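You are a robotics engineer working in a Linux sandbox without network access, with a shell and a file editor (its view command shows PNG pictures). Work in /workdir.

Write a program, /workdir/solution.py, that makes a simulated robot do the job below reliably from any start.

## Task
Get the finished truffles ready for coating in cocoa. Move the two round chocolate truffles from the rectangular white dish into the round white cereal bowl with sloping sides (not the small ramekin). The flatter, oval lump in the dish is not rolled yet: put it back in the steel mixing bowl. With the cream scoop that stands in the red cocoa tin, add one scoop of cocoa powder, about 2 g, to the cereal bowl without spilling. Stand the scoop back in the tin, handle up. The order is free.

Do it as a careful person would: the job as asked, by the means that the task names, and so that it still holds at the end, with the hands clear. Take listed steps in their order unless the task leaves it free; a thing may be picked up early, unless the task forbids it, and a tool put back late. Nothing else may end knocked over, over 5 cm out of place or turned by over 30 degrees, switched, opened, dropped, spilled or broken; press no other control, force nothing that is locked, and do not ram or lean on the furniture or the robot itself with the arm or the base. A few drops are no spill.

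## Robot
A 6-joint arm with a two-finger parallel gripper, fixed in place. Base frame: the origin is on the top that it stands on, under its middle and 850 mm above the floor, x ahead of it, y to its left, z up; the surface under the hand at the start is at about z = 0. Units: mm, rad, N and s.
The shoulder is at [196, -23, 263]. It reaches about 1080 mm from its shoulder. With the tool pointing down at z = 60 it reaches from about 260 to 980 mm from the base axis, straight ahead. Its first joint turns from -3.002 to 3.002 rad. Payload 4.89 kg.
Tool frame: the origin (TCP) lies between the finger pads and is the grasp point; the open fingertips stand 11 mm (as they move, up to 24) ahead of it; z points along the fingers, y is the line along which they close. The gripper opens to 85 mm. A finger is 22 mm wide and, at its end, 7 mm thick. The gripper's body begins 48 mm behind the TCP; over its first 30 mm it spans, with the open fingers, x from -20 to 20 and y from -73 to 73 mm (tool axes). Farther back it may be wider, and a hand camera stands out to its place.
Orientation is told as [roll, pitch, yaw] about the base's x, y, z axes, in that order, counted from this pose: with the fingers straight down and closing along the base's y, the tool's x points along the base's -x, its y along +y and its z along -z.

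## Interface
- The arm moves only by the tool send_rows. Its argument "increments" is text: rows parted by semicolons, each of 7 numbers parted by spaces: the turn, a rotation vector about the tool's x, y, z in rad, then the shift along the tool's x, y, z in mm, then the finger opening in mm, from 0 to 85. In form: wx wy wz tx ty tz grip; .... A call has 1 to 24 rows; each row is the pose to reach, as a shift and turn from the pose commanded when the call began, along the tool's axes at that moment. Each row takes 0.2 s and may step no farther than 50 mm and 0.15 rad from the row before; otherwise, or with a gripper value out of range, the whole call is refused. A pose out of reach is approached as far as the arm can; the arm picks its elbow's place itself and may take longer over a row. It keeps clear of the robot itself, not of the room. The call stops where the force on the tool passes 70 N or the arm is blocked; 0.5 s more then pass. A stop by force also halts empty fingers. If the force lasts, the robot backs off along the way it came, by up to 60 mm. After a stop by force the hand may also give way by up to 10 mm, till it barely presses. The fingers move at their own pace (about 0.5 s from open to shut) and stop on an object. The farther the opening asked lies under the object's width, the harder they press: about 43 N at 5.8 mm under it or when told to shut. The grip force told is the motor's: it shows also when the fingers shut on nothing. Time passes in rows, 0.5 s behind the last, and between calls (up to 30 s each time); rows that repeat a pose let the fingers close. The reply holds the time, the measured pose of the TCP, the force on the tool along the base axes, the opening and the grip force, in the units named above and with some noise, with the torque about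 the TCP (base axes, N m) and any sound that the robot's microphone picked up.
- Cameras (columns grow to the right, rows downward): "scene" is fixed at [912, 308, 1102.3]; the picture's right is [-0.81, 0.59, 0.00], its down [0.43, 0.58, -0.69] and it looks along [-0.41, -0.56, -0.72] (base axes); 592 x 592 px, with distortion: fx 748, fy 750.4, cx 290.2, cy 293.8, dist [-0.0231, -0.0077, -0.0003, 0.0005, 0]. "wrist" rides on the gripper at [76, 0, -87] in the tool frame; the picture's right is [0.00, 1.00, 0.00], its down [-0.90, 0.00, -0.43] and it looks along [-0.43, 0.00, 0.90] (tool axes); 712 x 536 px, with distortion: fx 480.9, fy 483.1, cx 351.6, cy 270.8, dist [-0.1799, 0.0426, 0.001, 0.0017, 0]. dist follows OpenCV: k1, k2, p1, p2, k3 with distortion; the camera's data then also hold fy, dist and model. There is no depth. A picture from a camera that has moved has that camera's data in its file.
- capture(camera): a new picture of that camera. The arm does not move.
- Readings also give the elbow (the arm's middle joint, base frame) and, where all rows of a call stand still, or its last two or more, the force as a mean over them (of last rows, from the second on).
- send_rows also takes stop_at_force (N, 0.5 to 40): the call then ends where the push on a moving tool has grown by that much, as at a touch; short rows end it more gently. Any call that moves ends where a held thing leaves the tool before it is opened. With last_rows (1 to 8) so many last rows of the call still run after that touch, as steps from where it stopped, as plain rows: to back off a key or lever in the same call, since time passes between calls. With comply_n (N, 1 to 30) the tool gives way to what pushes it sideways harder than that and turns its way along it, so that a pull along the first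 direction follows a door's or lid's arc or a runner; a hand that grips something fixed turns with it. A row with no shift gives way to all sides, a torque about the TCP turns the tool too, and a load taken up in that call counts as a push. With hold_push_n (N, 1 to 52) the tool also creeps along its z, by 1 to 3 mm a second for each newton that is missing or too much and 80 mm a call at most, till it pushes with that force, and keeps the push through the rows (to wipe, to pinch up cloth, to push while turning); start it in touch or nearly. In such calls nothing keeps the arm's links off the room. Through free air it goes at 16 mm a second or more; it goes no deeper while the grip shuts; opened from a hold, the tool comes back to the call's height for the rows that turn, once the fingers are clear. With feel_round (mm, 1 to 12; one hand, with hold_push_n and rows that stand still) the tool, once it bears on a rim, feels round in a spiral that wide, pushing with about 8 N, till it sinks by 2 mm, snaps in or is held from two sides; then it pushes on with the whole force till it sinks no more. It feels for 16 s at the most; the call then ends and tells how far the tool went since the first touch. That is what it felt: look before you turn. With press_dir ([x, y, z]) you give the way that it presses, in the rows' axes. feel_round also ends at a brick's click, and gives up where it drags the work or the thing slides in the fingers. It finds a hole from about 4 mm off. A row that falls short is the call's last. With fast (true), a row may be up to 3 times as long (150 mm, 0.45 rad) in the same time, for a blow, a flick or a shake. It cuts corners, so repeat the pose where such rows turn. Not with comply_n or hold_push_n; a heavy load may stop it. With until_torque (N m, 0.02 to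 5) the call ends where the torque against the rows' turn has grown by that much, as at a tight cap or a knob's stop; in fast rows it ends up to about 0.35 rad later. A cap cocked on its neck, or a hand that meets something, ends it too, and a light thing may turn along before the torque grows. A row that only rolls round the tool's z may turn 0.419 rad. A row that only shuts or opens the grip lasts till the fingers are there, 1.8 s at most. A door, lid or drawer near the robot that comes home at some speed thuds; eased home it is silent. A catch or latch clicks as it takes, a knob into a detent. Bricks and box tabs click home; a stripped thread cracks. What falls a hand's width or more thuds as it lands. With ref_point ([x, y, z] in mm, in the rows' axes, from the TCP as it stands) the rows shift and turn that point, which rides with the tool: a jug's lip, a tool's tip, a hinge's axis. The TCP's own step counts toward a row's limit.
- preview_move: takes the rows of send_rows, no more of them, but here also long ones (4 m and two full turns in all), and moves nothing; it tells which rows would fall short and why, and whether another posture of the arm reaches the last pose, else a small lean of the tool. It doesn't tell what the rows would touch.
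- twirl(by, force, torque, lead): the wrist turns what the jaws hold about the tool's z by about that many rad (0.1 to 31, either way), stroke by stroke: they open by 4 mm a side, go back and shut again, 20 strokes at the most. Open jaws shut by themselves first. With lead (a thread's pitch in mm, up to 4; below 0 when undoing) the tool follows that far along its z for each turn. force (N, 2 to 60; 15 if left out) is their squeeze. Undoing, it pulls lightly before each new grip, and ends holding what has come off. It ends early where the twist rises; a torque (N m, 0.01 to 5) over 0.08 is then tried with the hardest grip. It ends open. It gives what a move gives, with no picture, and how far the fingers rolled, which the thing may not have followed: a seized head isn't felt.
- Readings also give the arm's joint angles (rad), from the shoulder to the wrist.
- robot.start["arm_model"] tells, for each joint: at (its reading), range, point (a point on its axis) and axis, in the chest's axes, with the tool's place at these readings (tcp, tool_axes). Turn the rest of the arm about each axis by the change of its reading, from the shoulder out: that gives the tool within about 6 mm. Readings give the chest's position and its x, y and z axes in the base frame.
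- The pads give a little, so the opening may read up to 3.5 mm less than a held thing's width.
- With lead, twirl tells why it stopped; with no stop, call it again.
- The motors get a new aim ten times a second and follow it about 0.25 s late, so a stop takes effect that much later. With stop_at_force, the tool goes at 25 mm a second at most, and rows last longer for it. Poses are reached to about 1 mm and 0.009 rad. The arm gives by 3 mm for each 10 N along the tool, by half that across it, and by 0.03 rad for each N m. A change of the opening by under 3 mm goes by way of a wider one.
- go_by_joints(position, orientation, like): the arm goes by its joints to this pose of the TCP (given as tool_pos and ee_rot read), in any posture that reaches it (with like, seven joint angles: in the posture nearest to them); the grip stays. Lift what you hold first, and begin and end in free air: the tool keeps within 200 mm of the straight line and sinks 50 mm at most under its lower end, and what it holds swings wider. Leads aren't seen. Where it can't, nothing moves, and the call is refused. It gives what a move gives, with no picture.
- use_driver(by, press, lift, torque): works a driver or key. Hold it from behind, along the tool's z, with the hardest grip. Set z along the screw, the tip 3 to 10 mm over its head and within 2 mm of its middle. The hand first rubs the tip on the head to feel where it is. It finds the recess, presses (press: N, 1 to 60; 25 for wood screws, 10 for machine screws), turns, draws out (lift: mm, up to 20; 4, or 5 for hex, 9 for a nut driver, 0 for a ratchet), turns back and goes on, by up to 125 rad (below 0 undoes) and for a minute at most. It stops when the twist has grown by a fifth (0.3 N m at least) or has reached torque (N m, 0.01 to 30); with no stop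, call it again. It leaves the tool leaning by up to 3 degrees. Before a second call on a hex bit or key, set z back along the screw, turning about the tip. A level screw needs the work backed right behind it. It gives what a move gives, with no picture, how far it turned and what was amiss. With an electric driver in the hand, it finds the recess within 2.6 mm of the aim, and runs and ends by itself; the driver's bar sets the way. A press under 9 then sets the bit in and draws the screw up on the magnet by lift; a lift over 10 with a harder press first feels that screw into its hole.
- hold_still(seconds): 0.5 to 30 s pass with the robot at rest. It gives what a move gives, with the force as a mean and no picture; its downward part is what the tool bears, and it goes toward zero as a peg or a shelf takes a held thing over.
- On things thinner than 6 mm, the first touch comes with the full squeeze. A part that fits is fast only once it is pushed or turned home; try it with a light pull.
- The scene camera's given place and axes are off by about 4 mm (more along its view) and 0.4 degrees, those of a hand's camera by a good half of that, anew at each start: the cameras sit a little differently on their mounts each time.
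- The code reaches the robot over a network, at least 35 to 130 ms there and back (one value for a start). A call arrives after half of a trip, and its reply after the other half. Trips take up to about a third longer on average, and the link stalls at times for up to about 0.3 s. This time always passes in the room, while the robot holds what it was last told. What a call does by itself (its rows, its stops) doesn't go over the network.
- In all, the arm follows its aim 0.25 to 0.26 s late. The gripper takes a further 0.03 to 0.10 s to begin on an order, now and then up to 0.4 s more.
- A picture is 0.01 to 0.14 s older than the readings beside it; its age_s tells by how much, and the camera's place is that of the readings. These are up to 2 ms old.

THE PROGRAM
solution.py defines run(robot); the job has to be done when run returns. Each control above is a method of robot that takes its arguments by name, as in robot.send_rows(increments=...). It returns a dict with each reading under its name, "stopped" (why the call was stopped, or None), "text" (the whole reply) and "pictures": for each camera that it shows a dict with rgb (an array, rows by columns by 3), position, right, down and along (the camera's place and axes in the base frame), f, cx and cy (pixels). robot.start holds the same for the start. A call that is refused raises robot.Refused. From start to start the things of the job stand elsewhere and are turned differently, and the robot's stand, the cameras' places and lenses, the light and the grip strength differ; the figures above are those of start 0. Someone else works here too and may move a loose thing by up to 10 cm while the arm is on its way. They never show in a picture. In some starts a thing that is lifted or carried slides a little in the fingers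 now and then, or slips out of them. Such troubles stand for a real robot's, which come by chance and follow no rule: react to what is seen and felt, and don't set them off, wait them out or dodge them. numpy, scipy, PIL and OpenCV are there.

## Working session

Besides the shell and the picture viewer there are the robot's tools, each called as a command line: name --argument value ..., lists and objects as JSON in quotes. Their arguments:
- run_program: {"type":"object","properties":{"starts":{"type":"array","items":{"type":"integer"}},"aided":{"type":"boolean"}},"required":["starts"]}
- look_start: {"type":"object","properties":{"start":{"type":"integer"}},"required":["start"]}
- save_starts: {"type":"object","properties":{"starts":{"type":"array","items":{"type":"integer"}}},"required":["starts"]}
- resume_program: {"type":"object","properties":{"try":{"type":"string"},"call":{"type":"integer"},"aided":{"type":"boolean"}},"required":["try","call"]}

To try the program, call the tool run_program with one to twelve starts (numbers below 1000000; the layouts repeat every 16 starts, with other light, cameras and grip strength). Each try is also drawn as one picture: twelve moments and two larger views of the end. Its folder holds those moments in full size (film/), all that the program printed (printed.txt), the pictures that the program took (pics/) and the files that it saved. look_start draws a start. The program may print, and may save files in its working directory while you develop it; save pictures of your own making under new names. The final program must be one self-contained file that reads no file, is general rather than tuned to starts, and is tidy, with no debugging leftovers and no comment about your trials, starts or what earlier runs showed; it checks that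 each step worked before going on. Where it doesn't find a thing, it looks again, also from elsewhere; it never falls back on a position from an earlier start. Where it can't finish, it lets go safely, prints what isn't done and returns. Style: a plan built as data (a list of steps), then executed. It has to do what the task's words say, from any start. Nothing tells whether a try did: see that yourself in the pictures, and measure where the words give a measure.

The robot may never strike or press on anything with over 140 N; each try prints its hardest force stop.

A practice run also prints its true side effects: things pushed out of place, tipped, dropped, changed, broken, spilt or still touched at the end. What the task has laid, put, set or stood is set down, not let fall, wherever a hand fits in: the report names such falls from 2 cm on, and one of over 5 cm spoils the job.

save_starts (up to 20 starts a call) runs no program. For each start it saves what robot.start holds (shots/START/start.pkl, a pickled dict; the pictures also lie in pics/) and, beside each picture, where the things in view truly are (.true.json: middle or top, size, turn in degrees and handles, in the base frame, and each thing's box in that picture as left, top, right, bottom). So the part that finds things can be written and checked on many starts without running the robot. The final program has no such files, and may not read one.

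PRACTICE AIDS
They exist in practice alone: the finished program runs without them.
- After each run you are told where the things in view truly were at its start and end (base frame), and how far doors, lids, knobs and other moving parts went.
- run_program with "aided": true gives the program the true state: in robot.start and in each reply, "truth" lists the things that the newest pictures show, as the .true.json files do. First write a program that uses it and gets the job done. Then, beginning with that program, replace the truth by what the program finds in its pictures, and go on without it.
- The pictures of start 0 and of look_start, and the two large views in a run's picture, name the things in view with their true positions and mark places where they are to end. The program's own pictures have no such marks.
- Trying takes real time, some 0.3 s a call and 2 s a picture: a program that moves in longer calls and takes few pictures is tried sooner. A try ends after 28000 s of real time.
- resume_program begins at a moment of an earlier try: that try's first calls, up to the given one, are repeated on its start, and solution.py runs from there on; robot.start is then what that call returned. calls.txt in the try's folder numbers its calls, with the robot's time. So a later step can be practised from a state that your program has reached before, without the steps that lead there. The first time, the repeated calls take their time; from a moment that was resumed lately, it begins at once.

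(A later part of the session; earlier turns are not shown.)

```bash
cd /workdir && ls && wc -l p*.py dev*.py && cat p1_head.py p2_vision.py
```

```text
__pycache__
area.py
dev.py
dev_dose.py
dose.py
exp1.py
exp2.py
exp3.py
exp4.py
exp5.py
exp6.py
exp7.py
exp8.py
lib.py
mk.sh
mont.py
p1_head.py
p2_vision.py
p3_arm.py
p4_job.py
pics
runs
shots
solution.py
start0
t1.py
t10.py
t2.py
t3.py
t4.py
t5.py
t6.py
t7.py
t8.py
t9.py
tv.py
v
  111 p1_head.py
  309 p2_vision.py
  100 p3_arm.py
  466 p4_job.py
   42 dev.py
   15 dev_dose.py
 1043 total
"""Sort the truffles and the lump into their bowls and add a scoop of cocoa.

The job is the list PLAN at the end of this file. Lengths are in mm, angles in
degrees and places in the base frame, unless a name says otherwise.
"""
from dataclasses import dataclass, replace
from itertools import chain

import cv2
import numpy as np
from scipy.ndimage import grey_opening, median_filter
from scipy.spatial.transform import Rotation

X, Y, Z = np.eye(3)


class Trouble(Exception):
    """A step did not go as it should."""


def turn(axis, degrees):
    return Rotation.from_rotvec(np.radians(degrees) * axis).as_matrix()


def bearing(vector):
    return np.degrees(np.arctan2(vector[1], vector[0]))


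def toward(degrees):
    return np.array([np.cos(np.radians(degrees)), np.sin(np.radians(degrees))])


def wrap(degrees):
    return (degrees + 180) % 360 - 180


def at(xy, z):
    return np.array([xy[0], xy[1], z], float)


def apart(a, b):
    return float(np.linalg.norm(np.subtract(a, b)))


# ------------------------------------------------------------------ the things

@dataclass(frozen=True, eq=False)
class Vessel:
    """An open vessel whose rim is a rounded rectangle (or a circle)."""
    name: str
    half: tuple            # half length and half width of the rim
    corner: float          # radius of the rim's corners
    height: float
    top: float             # height of the tallest thing that stands in it
    floor: float           # height of the floor inside
    floor_inset: float     # from the rim's outer edge to the edge of the floor
    brightness: tuple      # range of the inside's brightness
    saturation: tuple      # range of the inside's colour saturation
    xy: np.ndarray = None
    angle: float = 0.0
    scale: float = 1.0     # size as seen over true size

    @property
    def is_round(self):
        return self.half[0] == self.corner

    def outline(self):
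        """Evenly spaced points of the rim in its own axes, and their normals."""
        angles = np.linspace(0, 2 * np.pi, 240, endpoint=False) + np.pi / 240
        normals = np.c_[np.cos(angles), np.sin(angles)]
        dense = np.sign(normals) * np.subtract(self.half, self.corner) + self.corner * normals
        dense = np.vstack([dense, dense[0]])
        length = np.r_[0, np.cumsum(np.linalg.norm(np.diff(dense, axis=0), axis=1))]
        even = np.linspace(0, length[-1], 120, endpoint=False)
        points = np.c_[np.interp(even, length, dense[:, 0]), np.interp(even, length, dense[:, 1])]
        along = np.roll(points, -1, 0) - np.roll(points, 1, 0)
        along /= np.linalg.norm(along, axis=1, keepdims=True)
        return points, np.c_[along[:, 1], -along[:, 0]]

    def outside(self, points):
        """How far points lie outside the rim, seen from above (below 0: inside)."""
        local = (np.asarray(points)[..., :2] - self.xy) @ turn(Z, self.angle)[:2, :2]
        over = np.abs(local) - np.subtract(self.half, self.corner)
        return np.linalg.norm(np.maximum(over, 0), axis=-1) + np.minimum(over.max(-1), 0) - self.corner

    def clearance(self, points):
        """Rough distance from points to the vessel's sloping wall."""
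        rise = np.clip((points[:, 2] - self.floor) / (self.height - self.floor), 0, 1)
        outside = self.outside(points)
        sideways = np.maximum(outside, -outside - 6 - (1 - rise) * (self.floor_inset - 6))
        above = points[:, 2] - self.height
        return np.where(above > 0, np.hypot(np.maximum(sideways, 0), above), sideways)


DISH = Vessel("dish", (136, 113), 30, 52, 52, 4, 30, (105, 255), (0, 0.3))
BOWL = Vessel("cereal bowl", (74.8, 74.8), 74.8, 68, 68, 7, 42, (120, 255), (0, 0.3))
STEEL = Vessel("mixing bowl", (122, 122), 122, 110, 110, 7, 60, (45, 200), (0, 0.3))
TIN = Vessel("cocoa tin", (38.5, 38.5), 38.5, 148, 192, 4, 6, (0, 70), (0.2, 1))
PROCESSOR = Vessel("food processor bowl", (97, 97), 97, 147, 170, 4, 15, (50, 255), (0.25, 1))
VESSELS = (DISH, BOWL, STEEL, TIN, PROCESSOR)

TRUFFLE_RADIUS = 16
LUMP_ELONGATION = 1.28  # length over width; the rolled truffles stay below it

RING_RADIUS = 14.5      # of the middle line of the ring that ends the scoop's handle
RING_TUBE = 5.0
CUP_REACH = 150.0       # from the middle of the ring to the middle of the cup
CUP_RADIUS = 21

CAMERA_OUT, CAMERA_BACK = 76, 87    # the wrist camera's place from the TCP
FINGERTIP_ROW = 0.58                # share of the wrist picture's height that the fingers leave free

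# ---------------------------------------------------------------------- seeing

class View:
    """One picture with its camera's geometry."""

    def __init__(self, picture, shift=(0, 0, 0)):
        self.rgb = np.asarray(picture["rgb"], np.float32)
        self.origin = np.add(picture["position"], shift)
        self.axes = np.array([picture["right"], picture["down"], picture["along"]], float)
        self.matrix = np.array([[picture["f"], 0, picture["cx"]],
                                [0, picture.get("fy", picture["f"]), picture["cy"]],
                                [0, 0, 1]], float)
        self.dist = np.array(picture.get("dist", np.zeros(5)), float)

    def project(self, points):
        """Pixels of points; those far out of view land outside the picture."""
        local = (np.asarray(points, float) - self.origin) @ self.axes.T
        x, y = (local[..., i] / np.maximum(local[..., 2], 1) for i in (0, 1))
        k1, k2, p1, p2, k3 = self.dist
        r2 = x * x + y * y
        gain = 1 + r2 * (k1 + r2 * (k2 + r2 * k3))
        bent = np.stack([x * gain + 2 * p1 * x * y + p2 * (r2 + 2 * x * x),
                         y * gain + 2 * p2 * x * y + p1 * (r2 + 2 * y * y)], -1)
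        pixels = bent * np.diag(self.matrix)[:2] + self.matrix[:2, 2]
        return np.where((r2 < 1.6)[..., None], pixels, -99.0)

    def rays(self, pixels):
        pixels = np.asarray(pixels, float).reshape(-1, 1, 2)
        flat = cv2.undistortPointsIter(pixels, self.matrix, self.dist, None, None,
                                       (cv2.TERM_CRITERIA_COUNT, 20, 0)).reshape(-1, 2)
        rays = np.c_[flat, np.ones(len(flat))] @ self.axes
        return rays / np.linalg.norm(rays, axis=1, keepdims=True)

    def on_plane(self, pixels, z):
        rays = self.rays(pixels)
        return self.origin + rays * ((z - self.origin[2]) / rays[:, 2:])

    def sample(self, points):
        """Colours at a 2-D array of points, and which of the points are in view."""
        pixels = self.project(points).astype(np.float32)
        size = np.array(self.rgb.shape[1::-1])
        seen = ((pixels > 2) & (pixels < size - 3)).all(-1)
        return cv2.remap(self.rgb, pixels, None, cv2.INTER_LINEAR, borderMode=cv2.BORDER_REPLICATE), seen


def square(xy, z, reach, step):
    """A level square grid of points round xy; x grows with the columns."""
    ticks = np.arange(-reach, reach + step, step)
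    x, y = np.meshgrid(ticks + xy[0], ticks + xy[1])
    return np.stack([x, y, np.full_like(x, z)], -1)


def lift(xy, z):
    return np.concatenate([xy, np.full(xy.shape[:-1] + (1,), z)], -1)


def saturation(colours):
    return 1 - colours.min(-1) / np.maximum(colours.max(-1), 1)


def edge_directions(colours, seen):
    """Direction of the edge at each pixel, as a double-angle vector of length up to 1."""
    image = cv2.GaussianBlur(np.sqrt(colours), (0, 0), 0.8)
    gx, gy = cv2.Sobel(image, cv2.CV_32F, 1, 0) / 8, cv2.Sobel(image, cv2.CV_32F, 0, 1) / 8
    xx, yy, xy = (cv2.GaussianBlur(t.sum(-1), (0, 0), 0.8) for t in (gx * gx, gy * gy, gx * gy))
    weight = (seen / (xx + yy + 0.12)).astype(np.float32)
    return (xx - yy) * weight, 2 * xy * weight


def fit_rim(view, vessel):
    """The vessel moved onto the nearby edge, and the share of its rim in view that fits."""
    points, normals = vessel.outline()
    pixel = apart(view.origin, at(vessel.xy, vessel.height)) / view.matrix[0, 0]
    pose, share = np.r_[vessel.xy, vessel.angle, 0.0], 0.0
    for reach in (4 + 0.06 * vessel.half[0], 2 + 2 * pixel):
        axes = turn(Z, pose[2])[:2, :2].T
        arm, out = (1 + pose[3]) * points @ axes, normals @ axes
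        offsets = np.arange(-reach, reach, pixel / 2)
        across = (pose[:2] + arm)[:, None] + offsets[None, :, None] * out[:, None]
        colours, seen = view.sample(lift(across, vessel.height))
        colours = cv2.GaussianBlur(np.sqrt(colours), (7, 1), 1.5)
        contrast = np.linalg.norm(np.gradient(colours, axis=1), axis=-1)
        seen = seen.all(1)
        usable = seen & (contrast.max(1) > 0.12)
        if usable.sum() < 30:
            return vessel, 0.0
        misfit = offsets[contrast.argmax(1)][usable]
        slopes = np.c_[out, np.radians(arm[:, 0] * out[:, 1] - arm[:, 1] * out[:, 0]), (arm * out).sum(1)][usable]
        change = np.zeros(4)
        for spread in np.geomspace(reach, max(pixel, 0.8), 12):
            weighted = slopes.T / (1 + ((misfit - slopes @ change) / spread) ** 2)
            change = np.linalg.solve(weighted @ slopes + np.diag([0.01, 0.01, 0.1, 3000]), weighted @ misfit)
        pose += change
        share = (np.abs(misfit - slopes @ change) < 1.5 + pixel).sum() / seen.sum()
    return replace(vessel, xy=pose[:2], angle=pose[2], scale=1 + pose[3]), share * (abs(pose[3]) < 0.1)


def has_right_colour(view, vessel):
    points = vessel.outline()[0] @ turn(Z, vessel.angle)[:2, :2].T
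    rings = vessel.xy + np.linspace(0.45, 0.85, 5)[:, None, None] * points
    colours, seen = view.sample(lift(rings, vessel.height))
    if not seen.any():
        return False
    colour = np.median(colours[seen], axis=0)
    return (vessel.brightness[0] <= colour.max() <= vessel.brightness[1]
            and vessel.saturation[0] <= saturation(colour) <= vessel.saturation[1])


def find_vessel(view, vessel, around, reach):
    """The vessel where the picture shows its rim within reach of a place, or None."""
    step = max(vessel.half[0] / 40, 1.8)
    grid = square(around, vessel.height, reach + 1.3 * vessel.half[0], step)
    colours, seen = view.sample(grid)
    cos2, sin2 = edge_directions(colours, seen)
    points, normals = vessel.outline()
    best, best_angle = np.zeros(seen.shape, np.float32), np.zeros(seen.shape)
    margin = int(np.hypot(*vessel.half) / step) + 2
    cos2, sin2, visible = (np.pad(image, margin).astype(np.float32) for image in (cos2, sin2, seen))
    for angle in [0] if vessel.is_round else range(0, 180, 4):
        axes = turn(Z, angle)[:2, :2].T
        score, in_view = np.zeros_like(best), np.zeros_like(best)
        for (column, row), (nx, ny) in zip(np.rint(points @ axes / step).astype(int)[::2] + margin,
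                                           (normals @ axes).astype(np.float32)[::2]):
            window = np.s_[row:row + len(best), column:column + len(best)]
            score += (nx * nx - ny * ny) * cos2[window] + 2 * nx * ny * sin2[window]
            in_view += visible[window]
        score /= np.maximum(in_view, 0.3 * len(points))
        best_angle[score > best] = angle
        best = np.maximum(best, score)
    best[np.linalg.norm(grid[..., :2] - around, axis=-1) > reach] = 0
    peaks = np.argwhere((best > 0.42) & (best == cv2.dilate(best, np.ones((15, 15)))))
    for row, column in sorted(peaks, key=lambda peak: -best[tuple(peak)])[:12]:
        guess = replace(vessel, xy=grid[row, column, :2], angle=best_angle[row, column])
        if has_right_colour(view, guess):
            found, share = fit_rim(view, guess)
            if share > 0.45:
                return found
    return None


@dataclass(frozen=True, eq=False)
class Piece:
    """A piece of chocolate as seen from above."""
    xy: np.ndarray
    length: float
    width: float
    angle: float           # of its long axis
    shade: float           # its brightness over that of what it lies on
    fit: float             # share of its outline that shows as a sharp edge

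    @property
    def elongation(self):
        return self.length / self.width


def trace_piece(view, xy, z):
    """The piece round a place, from the sharp edge of its outline, or None."""
    middle = at(xy, z)
    sight = (middle - view.origin) / apart(middle, view.origin)
    away = toward(bearing(sight))
    stretch = np.eye(2) - (1 + 1 / sight[2]) * np.outer(away, away)
    angles, radii = np.arange(0, 360, 6.0), np.arange(0, 32, 0.4)
    spokes = toward(angles).T
    waves = np.c_[np.ones(len(angles)), spokes, toward(2 * angles).T]
    for _ in range(3):
        points = lift(xy + radii[None, :, None] * (spokes @ stretch)[:, None], z)
        colours, seen = view.sample(points)
        seen &= view.project(points)[..., 1] < FINGERTIP_ROW * len(view.rgb)
        if not seen[:, radii < 20].all():
            return None
        blue = grey_opening(colours[..., 2], (3, 11)) + 12
        rise = np.log(np.roll(blue, -3, 1) / np.roll(blue, 3, 1))
        rise *= seen & (radii > 8) & (radii < 29)
        edge = rise.argmax(1)
        shape = np.r_[np.median(radii[edge]), np.zeros(4)]
        for spread in (6, 4, 3, 2, 1.5, 1, 1):
            weighted = waves.T / (1 + ((radii[edge] - waves @ shape) / spread) ** 2)
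            shape = np.linalg.solve(weighted @ waves, weighted @ radii[edge])
        xy = xy + shape[1:3] @ stretch
    sharp = (rise.max(1) > 0.22) & (np.abs(radii[edge] - waves @ shape) < 2.5)
    oval = np.hypot(*shape[3:])
    length, width = 2 * (shape[0] + oval), 2 * (shape[0] - oval)
    if sharp.mean() < 0.6 or not (22 < width < 39 and 27 < length < min(52, 2 * width)):
        return None
    shade = np.median(colours[:, radii < 10, 0]) / np.median(colours[:, -1, 0])
    return Piece(xy, length, width, bearing(shape[3:]) / 2, shade, sharp.mean())


def find_pieces(view, around, z, reach):
    """The dark, truffle-sized things within reach of a place, taken to lie at height z."""
    grid = square(around, z, reach + 30, 1.0)
    colours, seen = view.sample(grid)
    blue = cv2.medianBlur(colours[..., 2].astype(np.uint8), 7)
    ground = cv2.morphologyEx(blue, cv2.MORPH_CLOSE, np.ones((56, 56)))
    shade = cv2.GaussianBlur(np.log((blue + 12.0) / (ground + 12.0)), (0, 0), 5)
    clear = seen & (view.project(grid)[..., 1] < FINGERTIP_ROW * len(view.rgb))
    spots = 6 * np.argwhere((clear & (shade < -0.4))[::6, ::6])
    traced, pieces = [], []
    for row, column in sorted(spots, key=lambda spot: shade[tuple(spot)])[:120]:
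        xy = grid[row, column, :2]
        if not any(other.fit > 0.85 and apart(xy, other.xy) < 20 for other in traced):
            traced += filter(None, [trace_piece(view, xy, z)])
    for piece in sorted(traced, key=lambda piece: -piece.fit):
        if all(apart(piece.xy, other.xy) > 22 for other in pieces):
            pieces.append(piece)
    return [piece for piece in pieces if apart(piece.xy, around) < reach]


def piece_in_hand(view, tcp, axes):
    """Where along the tool a piece between the pads seems to begin and end, or None."""
    ahead, across = np.meshgrid(np.arange(-30.0, 62), np.linspace(-7, 7, 9), indexing="ij")
    colours, _ = view.sample(tcp + np.stack([0 * ahead, across, ahead], -1) @ axes.T)
    dark = np.r_[False, median_filter(np.median(colours.max(-1), axis=1), 7) < 75, False]
    runs = np.flatnonzero(np.diff(dark)).reshape(-1, 2)
    for first, last in runs:
        near, far = ahead[first, 0], ahead[last - 1, 0]
        if far - near > 30 and near < 10 and far > 15:
            return np.array([near, far])
    return None


def outline_contrast(view, points, outwards, gap):
    """How much whiter the picture is just inside an outline than just outside it, from 0 to 1."""
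    inner, seen = view.sample(points - gap * outwards)
    outer, _ = view.sample(points + gap * outwards)
    inner, outer = (np.maximum(colours[..., 2] - 0.4 * colours[..., 0], 0) for colours in (inner, outer))
    return (np.clip((inner - outer) / (inner + outer + 25), -0.1, 0.4) / 0.4 * seen).mean(-1)


def handle_direction(ring, heading, tin):
    """From the ring down the handle, for a scoop whose cup is in the middle of the tin."""
    lean = tin.xy + 1.3 * np.moveaxis(toward(heading), 0, -1) - ring[..., :2]
    drop = np.sqrt(np.maximum(CUP_REACH ** 2 - (lean ** 2).sum(-1, keepdims=True), 1))
    return np.concatenate([lean, -drop], -1) / CUP_REACH


def ring_fit(views, tin, guesses, gap):
    """For each guess (x, y, z, heading) of the scoop's ring, how well the pictures agree."""
    ring, heading = guesses[:, :3], guesses[:, 3]
    along = handle_direction(ring, heading, tin)
    side = np.cross(lift(toward(heading).T, 0), along)
    side /= np.linalg.norm(side, axis=1, keepdims=True)
    cos, sin = toward(np.arange(25, 336, 5.0))[:, None, :, None]
    radial = cos * along[:, None] + sin * side[:, None]
    tangent = cos * side[:, None] - sin * along[:, None]
    middle = ring[:, None] + RING_RADIUS * radial
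    fits = []
    for view in views:
        out = np.cross(tangent, middle - view.origin)
        out *= np.sign((out * radial).sum(-1, keepdims=True)) / np.linalg.norm(out, axis=-1, keepdims=True)
        fits.append(outline_contrast(view, middle + RING_TUBE * out, out, gap))
    return np.mean(fits, axis=0)


def find_ring(views, tin):
    """Middle of the scoop's ring above the tin, the way its cup faces, and how well that fits."""
    lean, radius, z, twist = (grid.ravel() for grid in np.meshgrid(
        np.arange(0, 360, 4.0), np.arange(28, 44, 3.0), np.arange(168, 187, 4.5), np.arange(-60, 61, 20.0)))
    guesses = np.c_[tin.xy + radius[:, None] * toward(lean).T, z, lean - 180 + twist]
    fits = np.concatenate([ring_fit(views, tin, part, 2.5) for part in np.array_split(guesses, 10)])
    best = guesses[(fits - 0.008 * (z - z.min()) - 0.002 * np.abs(twist)).argmax()]
    moves = np.stack(np.meshgrid(*[np.arange(-3, 4)] * 4), -1).reshape(-1, 4) * [1, 1, 1, 4]
    for size, gap in ((1.5, 2.5), (0.8, 1.8), (0.4, 1.2), (0.2, 1.2)):
        guesses = best + size * moves
        fits = ring_fit(views, tin, guesses, gap)
        best = guesses[fits > fits.max() - 0.01].mean(0)
    return best[:3], wrap(best[3]), fits.max()


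def find_cup(view, tcp, axes, expected):
    """The cup's middle in tool axes, seen from the side against the tin's mouth, or None."""
    swing, sway = (grid.ravel() for grid in np.meshgrid(np.arange(-45, 46, 1.0), np.arange(-8, 8.1, 0.5)))
    places = np.c_[swing, sway + expected[1], np.sqrt(np.dot(expected, expected) - swing ** 2)]
    middles = tcp + places @ axes.T
    sideways = np.cross(axes[:, 1], middles - view.origin)
    sideways /= np.linalg.norm(sideways, axis=1, keepdims=True)
    cos, sin = toward(np.arange(-85, 86, 5.0))[:, None, :, None]
    out = sin * sideways[:, None] - cos * axes[:, 1]
    fits = outline_contrast(view, middles[:, None] + (CUP_RADIUS - 1.5) * out, out, 2.0)
    return places[fits > fits.max() - 0.03].mean(0) if fits.max() > 0.55 else None


def is_cocoa(colours, white):
    """Which colours are those of cocoa powder, given that of something white beside it."""
    red, green, blue = np.moveaxis(np.maximum(colours, 1) / white, -1, 0)
    return (red > 0.24) & (red < 0.8) & (green > 0.48 * red) & (green < 0.8 * red) & (blue > 0.78 * green)


def heap_on_cup(view, tcp, axes, cup):
    """Area in square mm of the cocoa that stands over the cup's rim, seen from the side."""
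    middle = tcp + axes @ cup
    sideways = np.cross(axes[:, 1], middle - view.origin)
    sideways /= np.linalg.norm(sideways)
    across, over = np.meshgrid(np.arange(-24, 24, 0.5), np.arange(-12, 18, 0.5))
    colours, _ = view.sample(middle + across[..., None] * sideways + over[..., None] * axes[:, 1])
    white = np.median(colours[(over < -6) & (np.abs(across) < 10)], axis=0)
    cocoa = cv2.morphologyEx(np.uint8(is_cocoa(colours, white) & (over > -3)), cv2.MORPH_OPEN, np.ones((4, 4)))
    return cocoa.sum() / 4


def cocoa_in_bowl(view, bowl):
    """Area in square mm of the cocoa that shows in the cereal bowl."""
    grid = square(bowl.xy, 20, 55, 0.5)
    colours, _ = view.sample(grid)
    inside = np.linalg.norm(grid[..., :2] - bowl.xy, axis=-1) < 55
    white = np.percentile(colours[inside], 75, axis=0)
    cocoa = cv2.morphologyEx(np.uint8(is_cocoa(colours, white) & inside), cv2.MORPH_OPEN, np.ones((6, 6)))
    return cocoa.sum() / 4
```

```bash
cd /workdir && cat p3_arm.py
```

```text
# ---------------------------------------------------------------------- moving

FINGERS_DOWN = np.diag([-1.0, 1.0, -1.0])
WIDE_OPEN = 85
CLEAR_Z = 245           # with the TCP this high the fingers pass over everything


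def pose(point, yaw, roll=0.0):
    return np.r_[point, roll, 0.0, yaw]


def usable_yaws(xy, yaw, period):
    """The yaws that differ from yaw by whole periods and that the wrist can take over a place."""
    middle = bearing(xy) - 12
    return [y for y in yaw % period + period * np.arange(-360 // period, 360 // period) if abs(y - middle) < 150]


def hand_outline(opening):
    """Points on the outside of the fingers, the gripper's body and the camera, in tool axes."""
    gap = opening / 2
    widths = ((21, gap + 7), (0, gap + 9), (-15, gap + 16), (-30, gap + 26), (-48, 73))
    points = [(x, side * y, z) for z, y in widths for x in (-11, 11) for side in (-1, 1)]
    return np.array(points + [(CAMERA_OUT + 22, y, 22 - CAMERA_BACK) for y in (-22, 22)], float)


class Hand:
    """The arm, steered by poses (x, y, z, roll, pitch, yaw) of the TCP or of a held tool's tip."""

    def __init__(self, robot):
        self.robot = robot
        self.opening = WIDE_OPEN
        self.camera_error = np.zeros(3)
        self.steer()
        self.read(robot.start)

    def read(self, reply, aim=None):
        """Take the readings. Rows count from the commanded place, which is the aim unless the arm stopped."""
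        self.tcp = np.array(reply["tool_pos"], float)
        reached = aim is not None and not reply["stopped"] and apart(aim, self.tcp) < 4
        self.commanded = aim + 0.3 * (self.tcp - aim) if reached else self.tcp
        self.axes = Rotation.from_euler("xyz", reply["ee_rot"]).as_matrix() @ FINGERS_DOWN
        self.width = reply["width"]
        self.wrist_yaw = np.degrees(reply["joint angles"][0] - reply["joint angles"][-1])

    def steer(self, tip=(0, 0, 0)):
        """From now on, poses are those of this point in tool axes and of the line to it."""
        self.tip = np.array(tip, float)
        self.swing = turn(Y, np.degrees(np.arctan2(tip[0], tip[2])))

    @property
    def pose(self):
        roll, pitch, yaw = Rotation.from_matrix(self.axes @ self.swing @ FINGERS_DOWN).as_euler("xyz", degrees=True)
        yaw = self.wrist_yaw + wrap(yaw - self.wrist_yaw)
        return np.r_[self.commanded + self.axes @ self.tip, roll, pitch, yaw]

    def tool_at(self, target):
        axes = Rotation.from_euler("xyz", target[3:], degrees=True).as_matrix() @ FINGERS_DOWN @ self.swing.T
        return target[:3] - axes @ self.tip, axes

    def row(self, target):
        tcp, axes = self.tool_at(target)
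        numbers = np.r_[Rotation.from_matrix(self.axes.T @ axes).as_rotvec(), (tcp - self.commanded) @ self.axes]
        return " ".join(f"{number:.4f}" for number in numbers) + f" {self.opening:.1f}"

    def move(self, *targets, stride=44, guard=None):
        """Go through the poses in straight lines. With a guard in N, tell whether a touch ended it."""
        path, last = [], self.pose
        for target in targets:
            rows = max(apart(last[:3], target[:3]) / stride, apart(last[3:], target[3:]) / min(7.5, stride / 3.5))
            path += list(np.linspace(last, target, int(rows) + 2)[1:])
            last = target
        options = {"stop_at_force": guard} if guard else {}
        for first in range(0, len(path), 22):
            part = path[first:first + 22]
            reply = self.robot.send_rows(increments="; ".join(map(self.row, part + part[-1:] * 2)), **options)
            aim = self.tool_at(part[-1])[0]
            self.read(reply, aim)
            if reply["stopped"]:
                if guard and "as much as was asked" in reply["stopped"]:
                    return True
                raise Trouble(reply["stopped"])
            if apart(self.tcp, aim) > 8 or apart(self.pose[3:], part[-1][3:]) > 3:
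                raise Trouble("the arm did not reach its aim")
        return False

    def shift(self, by, **options):
        return self.move(self.pose + np.r_[by, 0, 0, 0], **options)

    def grip(self, opening):
        self.opening = float(np.clip(opening, 0, WIDE_OPEN))
        rows = "; ".join([f"0 0 0 0 0 0 {self.opening:.1f}"] * 3)
        self.read(self.robot.send_rows(increments=rows), self.commanded)

    def look(self):
        return View(self.robot.capture(camera="wrist")["pictures"]["wrist"], self.axes @ self.camera_error)

    def nearest_yaw(self, xy, yaw, period):
        return min(usable_yaws(xy, yaw, period) or [wrap(yaw)], key=lambda y: abs(y - self.pose[5]))
```

```bash
cd /workdir && cat p4_job.py; cat dev.py; cat mk.sh
```

```text
# --------------------------------------------------------------------- the job

LOOK_HEIGHT = {DISH: 250, BOWL: 130, STEEL: 160, TIN: 120}    # of the TCP over the rim

CARRY_ROLL = 30         # the scoop's lean from upright with the cup's mouth turned up
POUR_ROLL = -45
DRAW_ROLL = 15
STAND_ROLL = 14
CUP_CLEAR_Z = 200       # with its middle this high the cup passes over everything
POUR_Z = 72
LEAST_HEAP = 60         # square mm of cocoa over the cup's rim


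@dataclass
class Load:
    """A piece in the fingers."""
    source: np.ndarray     # the pose in which it was gripped
    lift: float            # from its underside up to the TCP
    width: float
    extent: np.ndarray     # where it showed between the pads after the lift


class Job:
    def __init__(self, robot):
        self.robot = robot
        self.hand = Hand(robot)
        self.known = {}          # vessel kind -> the vessel where it was last seen
        self.load = None
        self.losses = []         # places over which a piece left the fingers
        self.misses = 0          # grips made since the last piece was set down
        self.lump_is_back = False
        self.has_scoop = False
        self.scoop_yaw = 0.0     # with which the scoop stood in the tin
        self.tipped = False      # whether the scoop has been tipped over the cereal bowl

    # Finding the vessels

    def survey(self, picture=None, kinds=VESSELS):
        view = View(picture or self.robot.start["pictures"]["scene"])
        middle = view.on_plane(view.matrix[:2, 2], 0)[0, :2]
        for kind in kinds:
            found = find_vessel(view, kind, middle, 750)
            if found:
                self.known[kind] = found

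    def travel(self, target):
        """Go up, across and down to a pose; a held piece is kept as low as the way allows."""
        start = self.hand.pose
        z = CUP_CLEAR_Z if self.has_scoop else CLEAR_Z
        if self.load and TIN in self.known:
            way = np.linspace(start[:2], target[:2], 30)
            z = 48 + max([BOWL.top] + [v.top for v in self.known.values() if v.outside(way).min() < 100])
        if not self.has_scoop and apart(start[:2], target[:2]) < 50 and apart(start[3:], target[3:]) < 20:
            z = 0
        up, over = start.copy(), target.copy()
        up[2], over[2] = max(start[2], z), max(target[2], z)
        corners = [corner for corner, end in ((up, start), (over, target)) if corner[2] > end[2] + 1]
        self.hand.move(*corners, target, stride=16 if self.has_scoop else 30 if self.load else 44)

    def look_at(self, xy, z, height, yaw=None):
        """A picture of the place (xy, z) with the hand at a height above it."""
        if self.has_scoop:
            self.travel(pose(at(xy, CUP_CLEAR_Z), self.hand.pose[5] if yaw is None else yaw, CARRY_ROLL))
        else:
            yaw = bearing(xy) - 45 if yaw is None else yaw
            back = 0.3 * (height + CAMERA_BACK) - CAMERA_OUT
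            self.travel(pose(at(xy - back * toward(yaw), z + height), yaw))
        return self.hand.look()

    def places_to_look(self, kind):
        """Places and heights from which to look for a vessel, the likeliest first."""
        if kind in self.known:
            yield self.known[kind].xy, 60 if self.load and kind is BOWL else LOOK_HEIGHT[kind]
            yield self.known[kind].xy, 360 - kind.height
        self.known.pop(kind, None)
        self.travel(np.r_[430 * toward(bearing(self.hand.tcp)), 360, self.hand.pose[3:]])
        self.survey(self.robot.capture(camera="scene")["pictures"]["scene"], [kind])
        if kind in self.known:
            yield self.known[kind].xy, 340 - kind.height
        for radius, angles in ((520, range(-100, 61, 32)), (760, range(50, -91, -28))):
            for angle in angles:
                yield radius * toward(angle), 380 - kind.height

    def locate(self, kind, yaw=None):
        """Hover over a vessel; return it and the picture that shows it."""
        for xy, height in self.places_to_look(kind):
            for _ in range(3):
                view = self.look_at(xy, kind.height, height, yaw)
                found = find_vessel(view, kind, xy, 180)
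                if not found:
                    break
                self.known[kind] = found
                if apart(found.xy, xy) < 25:
                    return found, view
                xy = found.xy
        raise Trouble(f"the {kind.name} is not to be seen")

    def confirm(self, kind):
        """Take a picture and return it if it shows the vessel's rim where it was last seen."""
        view = self.hand.look()
        found, share = fit_rim(view, self.known[kind])
        if share < 0.45 or apart(found.xy, self.known[kind].xy) > 6:
            raise Trouble(f"the {kind.name} is not where it was")
        return view

    def align_camera(self):
        """Measure the wrist camera's mounting error by seeing the cereal bowl from two sides."""
        self.hand.camera_error = np.zeros(3)
        bowl, _ = self.locate(BOWL)
        yaw, middles, rises = self.hand.nearest_yaw(bowl.xy, bearing(bowl.xy) - 100, 360), [], []
        for side in (yaw + 180, yaw):
            view = self.look_at(bowl.xy, BOWL.height, 150, side)
            seen = find_vessel(view, BOWL, bowl.xy, 30)
            if not seen:
                raise Trouble("the cereal bowl is not where it was")
            middles.append(view.origin[:2] + (seen.xy - view.origin[:2]) / seen.scale)
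            rises.append((view.origin[2] - BOWL.height) * (1 / seen.scale - 1))
        error = at((middles[0] - middles[1]) / 2, np.mean(rises))
        if np.linalg.norm(error[:2]) > 12 or abs(rises[0] - rises[1]) > 5:
            raise Trouble("the two looks at the cereal bowl disagree")
        self.hand.camera_error = error @ self.hand.axes
        self.known[BOWL] = replace(bowl, xy=np.mean(middles, axis=0))

    # The pieces of chocolate

    def pieces_in(self, kind):
        vessel, view = self.locate(kind)
        pieces = find_pieces(view, vessel.xy, kind.floor + TRUFFLE_RADIUS, np.hypot(*kind.half))
        return [piece for piece in pieces if vessel.outside(piece.xy) < -15]

    def strays(self):
        """Look by look, the pieces that lie on the table where one was lost or round the dish."""
        for xy in self.losses + [self.known[DISH].xy + 130 * toward(angle) for angle in (90, 180, 270, 0)]:
            xy = xy * min(1, 880 / np.linalg.norm(xy))
            yield [piece for piece in find_pieces(self.look_at(xy, 0, 300), xy, TRUFFLE_RADIUS, 220)
                   if piece.shade < 0.42 and all(v.outside(piece.xy) > -15 for v in self.known.values())]

    def best_yaw(self, point, yaws, opening, pieces=()):
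        """The yaw that leaves the hand the most room at a point; of equals, the least turn."""
        def merit(yaw):
            outline = point + hand_outline(opening) @ (turn(Z, yaw) @ FINGERS_DOWN).T
            room = [vessel.clearance(outline).min() for vessel in self.known.values()]
            room += [np.linalg.norm(outline[:8, :2] - piece.xy, axis=1).min() - piece.length / 2 - 3 for piece in pieces]
            return min(room + [14]) - 0.02 * abs(yaw - self.hand.pose[5])
        return max(yaws, key=merit)

    def pick(self, piece, others, floor):
        hand = self.hand
        flat = piece.elongation > LUMP_ELONGATION
        lift, middle = (24, 12) if flat else (27, TRUFFLE_RADIUS)
        yaws = usable_yaws(piece.xy, piece.angle, 180) if flat else usable_yaws(piece.xy, 0, 10)
        yaw = self.best_yaw(at(piece.xy, floor + lift), yaws, piece.width + 16, others)
        hand.opening = piece.width + 16
        self.travel(pose(at(piece.xy, floor + 130), yaw))
        near = find_pieces(hand.look(), piece.xy, floor + middle, 15)
        if not near:
            raise Trouble("the piece is not where it was")
        piece = near[0]
        width = piece.width + (piece.length - piece.width) * np.sin(np.radians(piece.angle - yaw)) ** 2
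        source = pose(at(piece.xy, floor + lift), yaw)
        hand.move(pose(at(piece.xy, floor + 100), yaw))
        if hand.move(source, stride=5, guard=4) and hand.tcp[2] > source[2] + 4:
            raise Trouble("the fingers met something on the way down")
        if piece_in_hand(hand.look(), hand.tcp, hand.axes) is None:
            raise Trouble("the piece is not between the fingers")
        hand.grip(min(width, 2 * TRUFFLE_RADIUS + 1) - (4.5 if flat else 3.5) - min(self.misses, 3))
        self.misses += 1
        self.load = Load(source, hand.tcp[2] - floor, width, None)
        hand.shift(85 * Z, stride=15)
        self.load.extent = self.check_load(hand.look())

    def check_load(self, view):
        extent = piece_in_hand(view, self.hand.tcp, self.hand.axes)
        if extent is None:
            raise Trouble("the piece is not in the fingers")
        return extent

    def sag(self, view):
        """How far the held piece has slid down in the fingers since it was lifted."""
        extent = self.check_load(view)
        return 0.0 if self.load.extent is None else float(np.clip((extent - self.load.extent).min(), 0, 15))

    def release(self):
        hand, load = self.hand, self.load
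        self.load, self.misses = None, 0
        hand.grip(max(load.width, hand.width + 3) + 5)
        hand.shift(40 * Z, stride=10)
        hand.shift(75 * Z)
        hand.grip(50)

    def fetch(self, choose):
        """Pick up the piece that choose takes out of those in the dish, or else of those on the table."""
        in_dish = self.pieces_in(DISH)
        for pieces in chain([in_dish], self.strays()):
            piece = choose(pieces)
            if piece:
                others = [other for other in pieces if other is not piece]
                return self.pick(piece, others, DISH.floor if pieces is in_dish else 0)
        raise Trouble("it is not to be seen")

    def return_lump(self):
        def the_lump(pieces):
            lump = max(pieces, key=lambda piece: piece.elongation, default=None)
            return lump if lump and (len(pieces) > 2 or lump.elongation > LUMP_ELONGATION) else None

        fell_in = self.losses and STEEL in self.known and self.known[STEEL].outside(self.losses[0]) < -20
        if self.load or not fell_in:
            if not self.load:
                self.fetch(the_lump)
            self.set_down_lump()
        self.lump_is_back = True

    def set_down_lump(self):
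        """Lower the held lump in the middle of the mixing bowl until it touches the mix."""
        hand = self.hand
        steel, view = self.locate(STEEL)
        yaw, lowest = hand.pose[5], STEEL.floor + self.load.lift + self.sag(view)
        hand.move(pose(at(steel.xy, STEEL.height + 50), yaw), stride=30)
        self.check_load(hand.look())
        hand.move(pose(at(steel.xy, lowest), yaw), stride=5, guard=2.5)
        if hand.tcp[2] > lowest + 40:
            raise Trouble("the hand met something above the mix")
        self.release()

    def move_truffle(self, count):
        """Bring the number of truffles in the cereal bowl up to count."""
        def a_truffle(pieces):
            rolled = [piece for piece in pieces if self.lump_is_back or piece.elongation < LUMP_ELONGATION]
            return min(rolled, key=lambda piece: piece.elongation, default=None)

        if not self.load:
            if len(self.pieces_in(BOWL)) >= count:
                return
            self.fetch(a_truffle)
        self.set_down_truffle()
        if len(self.pieces_in(BOWL)) < count:
            raise Trouble("too few truffles show in the cereal bowl")

    def set_down_truffle(self):
        """Set the held truffle on the bowl's floor, beside the middle and opposite one that lies there."""
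        hand = self.hand
        inside = self.pieces_in(BOWL)
        middle, z = self.known[BOWL].xy, BOWL.floor + self.load.lift + 2
        if inside:
            way = bearing(middle - inside[0].xy)
            spot = inside[0].xy + (inside[0].length / 2 + TRUFFLE_RADIUS + 2) * toward(way)
            spot = middle + (spot - middle) * min(1, 21 / max(apart(spot, middle), 1))
            yaw = self.best_yaw(at(spot, z), usable_yaws(spot, way, 180), self.load.width + 5)
        else:
            yaw = self.best_yaw(at(middle, z), usable_yaws(middle, 0, 10), self.load.width + 5)
            spot = middle - (TRUFFLE_RADIUS + 1) * toward(yaw)
        self.travel(pose(at(spot, 125), yaw))
        z += self.sag(self.confirm(BOWL))
        if hand.move(pose(at(spot, 88), yaw), stride=5, guard=2):
            raise Trouble("the hand met something over the bowl")
        self.confirm(BOWL)
        if hand.move(pose(at(spot, z), yaw), stride=5, guard=2.5) and hand.tcp[2] > z + 15:
            raise Trouble("the hand met something above the bowl's floor")
        self.release()

    # The scoop

    def find_scoop(self):
        """The tin, the middle of the scoop's ring above it and the way the cup faces."""
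        tin, from_above = self.locate(TIN)
        self.hand.opening = WIDE_OPEN
        side = bearing(find_ring([from_above], tin)[0][:2] - tin.xy)
        for _ in range(5):
            yaw = self.hand.nearest_yaw(tin.xy, side + 180, 360)
            self.travel(pose(at(tin.xy + 60 * toward(side), CLEAR_Z + 10), yaw))
            ring, heading, fit = find_ring([from_above, self.confirm(TIN)], tin)
            lean = bearing(ring[:2] - tin.xy)
            facing = abs(wrap(lean - side)) < 35
            if facing and fit > 0.52:
                return tin, ring, heading
            side = lean if fit > 0.4 and not facing else side + 100
        raise Trouble("the scoop does not stand in the tin")

    def take_scoop(self):
        hand = self.hand
        tin, ring, heading = self.find_scoop()
        along = handle_direction(ring, heading, tin)
        roll = np.degrees(np.arcsin(along[:2] @ toward(heading)))
        target = pose(ring - 12 * along, hand.nearest_yaw(tin.xy, heading - 90, 360), roll)
        hand.opening = 40
        self.travel(target - np.r_[75 * hand.tool_at(target)[1][:, 2], 0, 0, 0])
        self.confirm(TIN)
        if hand.move(target, stride=5, guard=3):
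            raise Trouble("the fingers met something on the way to the scoop")
        hand.grip(0)
        if not 5 < hand.width < 13:
            hand.grip(40)
            raise Trouble("the fingers missed the scoop's ring")
        self.has_scoop, self.scoop_yaw = True, target[5]
        hand.steer((CUP_REACH + 12) * along @ hand.axes + 2 * Y)

    def cup_in_tin(self, ahead, z, roll):
        """The pose with the cup at a height in or over the tin, ahead of its middle as the cup faces."""
        return pose(at(self.known[TIN].xy + ahead * toward(self.scoop_yaw + 90), z), self.scoop_yaw, roll)

    def inspect_cup(self):
        """Hold the cup against the tin's dark mouth, note how it sits in the hand and return its heap."""
        hand = self.hand
        target = self.cup_in_tin(-7, TIN.height + 32, 15)
        hand.move(target - np.r_[9 * toward(target[5]), 0, 0, 0, 0], stride=12)
        view = self.confirm(TIN)
        cup = find_cup(view, hand.tcp, hand.axes, hand.tip)
        if cup is None:
            raise Trouble("the scoop's cup is not to be seen")
        hand.steer((cup[0], hand.tip[1], cup[2]))
        return heap_on_cup(view, hand.tcp, hand.axes, cup)

    def lower_cup(self, ahead, roll):
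        """Take the cup from over the tin down to its floor."""
        hand = self.hand
        hand.move(self.cup_in_tin(0, TIN.height + 28, roll), stride=12)
        for z, highest in ((110, 120), (22, 55)):
            hand.move(self.cup_in_tin(ahead, z, roll), stride=5, guard=3)
            if hand.pose[2] > highest:
                raise Trouble("the scoop met something on the way into the tin")
            self.confirm(TIN)

    def draw_up(self):
        """Lift the cup straight up through the cocoa, which fills it."""
        heights = (max(30, self.hand.pose[2]), TIN.height + 25)
        self.hand.move(*(self.cup_in_tin(4.5, z, DRAW_ROLL) for z in heights), stride=8)

    def pour(self):
        hand = self.hand
        hand.move(self.cup_in_tin(4.5, CUP_CLEAR_Z, CARRY_ROLL), stride=10)
        bowl, _ = self.locate(BOWL, bearing(self.known.get(BOWL, self.known[TIN]).xy) - 5)
        yaw = bearing(bowl.xy) - 5
        over, near, inside = (pose(at(bowl.xy, z), yaw, CARRY_ROLL) for z in (CUP_CLEAR_Z, 115, POUR_Z))
        hand.move(over, near, stride=16)
        self.confirm(BOWL)
        if hand.move(inside, stride=5, guard=2):
            hand.shift(10 * Z)
        self.confirm(BOWL)
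        place = hand.pose[:3]
        hand.move(pose(place, yaw, 0), stride=16)
        self.confirm(BOWL)
        self.tipped = True
        for roll in (POUR_ROLL, POUR_ROLL - 12):
            hand.move(pose(place, yaw, roll), stride=16)
            self.robot.hold_still(seconds=0.5)
            if heap_on_cup(hand.look(), hand.tcp, hand.axes, hand.tip) < LEAST_HEAP / 2:
                break
        hand.move(pose(place, yaw, CARRY_ROLL), over, stride=20)

    def add_cocoa(self):
        if self.has_scoop:
            self.locate(TIN, self.scoop_yaw)
        elif self.tipped:
            return
        else:
            self.take_scoop()
            self.draw_up()
        for _ in range(4):
            if self.inspect_cup() > LEAST_HEAP:
                return self.pour()
            if self.tipped:
                return
            self.lower_cup(-5, 9)
            self.hand.move(self.cup_in_tin(6, self.hand.pose[2] + 1, DRAW_ROLL), stride=4)
            self.draw_up()
        raise Trouble("the scoop comes up empty")

    def stand_scoop(self):
        if self.has_scoop:
            self.locate(TIN, self.scoop_yaw)
            self.inspect_cup()
            self.lower_cup(5, STAND_ROLL)
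            self.release_scoop()
        self.find_scoop()

    def release_scoop(self):
        self.has_scoop = False
        self.hand.steer()
        self.hand.grip(30)
        self.hand.shift(-75 * self.hand.axes[:, 2], stride=15)
        self.hand.grip(WIDE_OPEN)

    # Checking and getting out of trouble

    def check_bowl(self):
        bowl, view = self.locate(BOWL)
        if cocoa_in_bowl(view, bowl) < 60:
            raise Trouble("no cocoa shows in the cereal bowl")

    def check_dish(self):
        if self.pieces_in(DISH):
            raise Trouble("a piece still lies in the dish")

    def stand_clear(self):
        self.hand.opening = WIDE_OPEN
        self.travel(pose(at(480 * toward(bearing(self.hand.tcp)), 360), self.hand.pose[5]))

    def recover(self):
        """Lift the hand into free air and find out whether it still holds anything."""
        hand = self.hand
        where = hand.tcp[:2].copy()
        hand.grip(hand.opening)
        if self.has_scoop and hand.width < 3:
            self.release_scoop()
        hand.shift(max((CUP_CLEAR_Z if self.has_scoop else 130) - hand.pose[2], 0) * Z, stride=12)
        if self.load and piece_in_hand(hand.look(), hand.tcp, hand.axes) is None:
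            self.losses = [where, (where + self.load.source[:2]) / 2] + self.losses[:2]
            self.load = None
        if not self.load and not self.has_scoop:
            hand.grip(50)

    def let_go(self):
        """Put a held piece back where it was taken."""
        hand = self.hand
        if self.load:
            self.travel(self.load.source + np.r_[100 * Z, 0, 0, 0])
            hand.move(self.load.source, stride=5, guard=2.5)
            self.release()


@dataclass(frozen=True)
class Step:
    name: str
    action: object
    arguments: tuple = ()
    attempts: int = 5


PLAN = [
    Step("find the vessels", Job.survey),
    Step("align the wrist camera", Job.align_camera, attempts=3),
    Step("put the lump back in the mixing bowl", Job.return_lump),
    Step("move the first truffle to the cereal bowl", Job.move_truffle, (1,)),
    Step("move the second truffle to the cereal bowl", Job.move_truffle, (2,)),
    Step("see that the dish is empty", Job.check_dish, attempts=2),
    Step("add a scoop of cocoa to the cereal bowl", Job.add_cocoa),
    Step("stand the scoop back in the tin", Job.stand_scoop),
    Step("see the cocoa in the cereal bowl", Job.check_bowl, attempts=2),
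    Step("take the hand clear", Job.stand_clear, attempts=2),
]


def attempt(job, name, action, *arguments):
    try:
        action(job, *arguments)
        return True
    except (Trouble, job.robot.Refused) as trouble:
        print(f"{name}: {trouble}")
        return False


def carry_out(job, step):
    for _ in range(step.attempts):
        if attempt(job, step.name, step.action, *step.arguments):
            return True
        attempt(job, "recover", Job.recover)
    attempt(job, "let go", Job.let_go)
    return False


def run(robot):
    job = Job(robot)
    undone = [step.name for step in PLAN if not carry_out(job, step)]
    print("Not done: " + "; ".join(undone) if undone else "All done.")


# ---- practice only
import sys, time, json
np.set_printoptions(suppress=True)
_log = open('log.txt', 'w')
def _p(*a): print(*a, file=_log, flush=True)
def _wrap(name):
    f = globals()[name]
    def g(*a, **k):
        r = f(*a, **k); _p('   ', name, _short(r)); return r
    globals()[name] = g
def _short(r):
    if isinstance(r, Vessel): return f'{r.name} {r.xy.round(1)} s{r.scale:.3f}'
    if isinstance(r, Piece): return f'({r.xy.round(1)} {r.length:.1f}x{r.width:.1f} a{r.angle:.0f} s{r.shade:.2f})'
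    if isinstance(r, (list, tuple)): return ' '.join(map(_short, r))
    return str(None if r is None else np.round(r, 2))
for _n in ('find_vessel', 'find_pieces', 'piece_in_hand', 'find_ring', 'find_cup', 'heap_on_cup', 'cocoa_in_bowl'): _wrap(_n)
_confirm = Job.confirm
def _c(job, kind):
    look = job.hand.look
    def l():
        v = look(); f, sh = fit_rim(v, job.known[kind]); _p('    confirm', kind.name, (f.xy - job.known[kind].xy).round(1), round(sh, 2)); return v
    job.hand.look = l
    try: return _confirm(job, kind)
    finally: del job.hand.look
Job.confirm = _c
class _Spy:
    def __init__(s, r): s.r = r; s.start = r.start; s.Refused = r.Refused; s.n = 0
    def __getattr__(s, n):
        def g(**k):
            s.n += 1; r = getattr(s.r, n)(**k)
            if n == 'capture': _p(s.n, 'capture', k['camera'])
            elif n == 'send_rows': _p(s.n, r['clock'], r['tool_pos'], np.degrees(r['ee_rot']).round(1), 'w', r['width'], r['gripper_force'], 'F', r['force'], 'rows', k['increments'].count(';') + 1, k.get('stop_at_force', ''), r['stopped'] or '')
            return r
        return g
_run, _carry = run, carry_out
def carry_out(job, step):
    _p('==', step.name); r = _carry(job, step)
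    if 'align' in step.name: _p('camera error', job.hand.camera_error.round(1))
    return r
def run(robot): _run(_Spy(robot))
#!/bin/bash
cd /workdir; cat p1_head.py p2_vision.py p3_arm.py p4_job.py "$@" > solution.py; python3 -m py_compile solution.py && python3 -m pyflakes solution.py 2>/dev/null; wc -l solution.py
```

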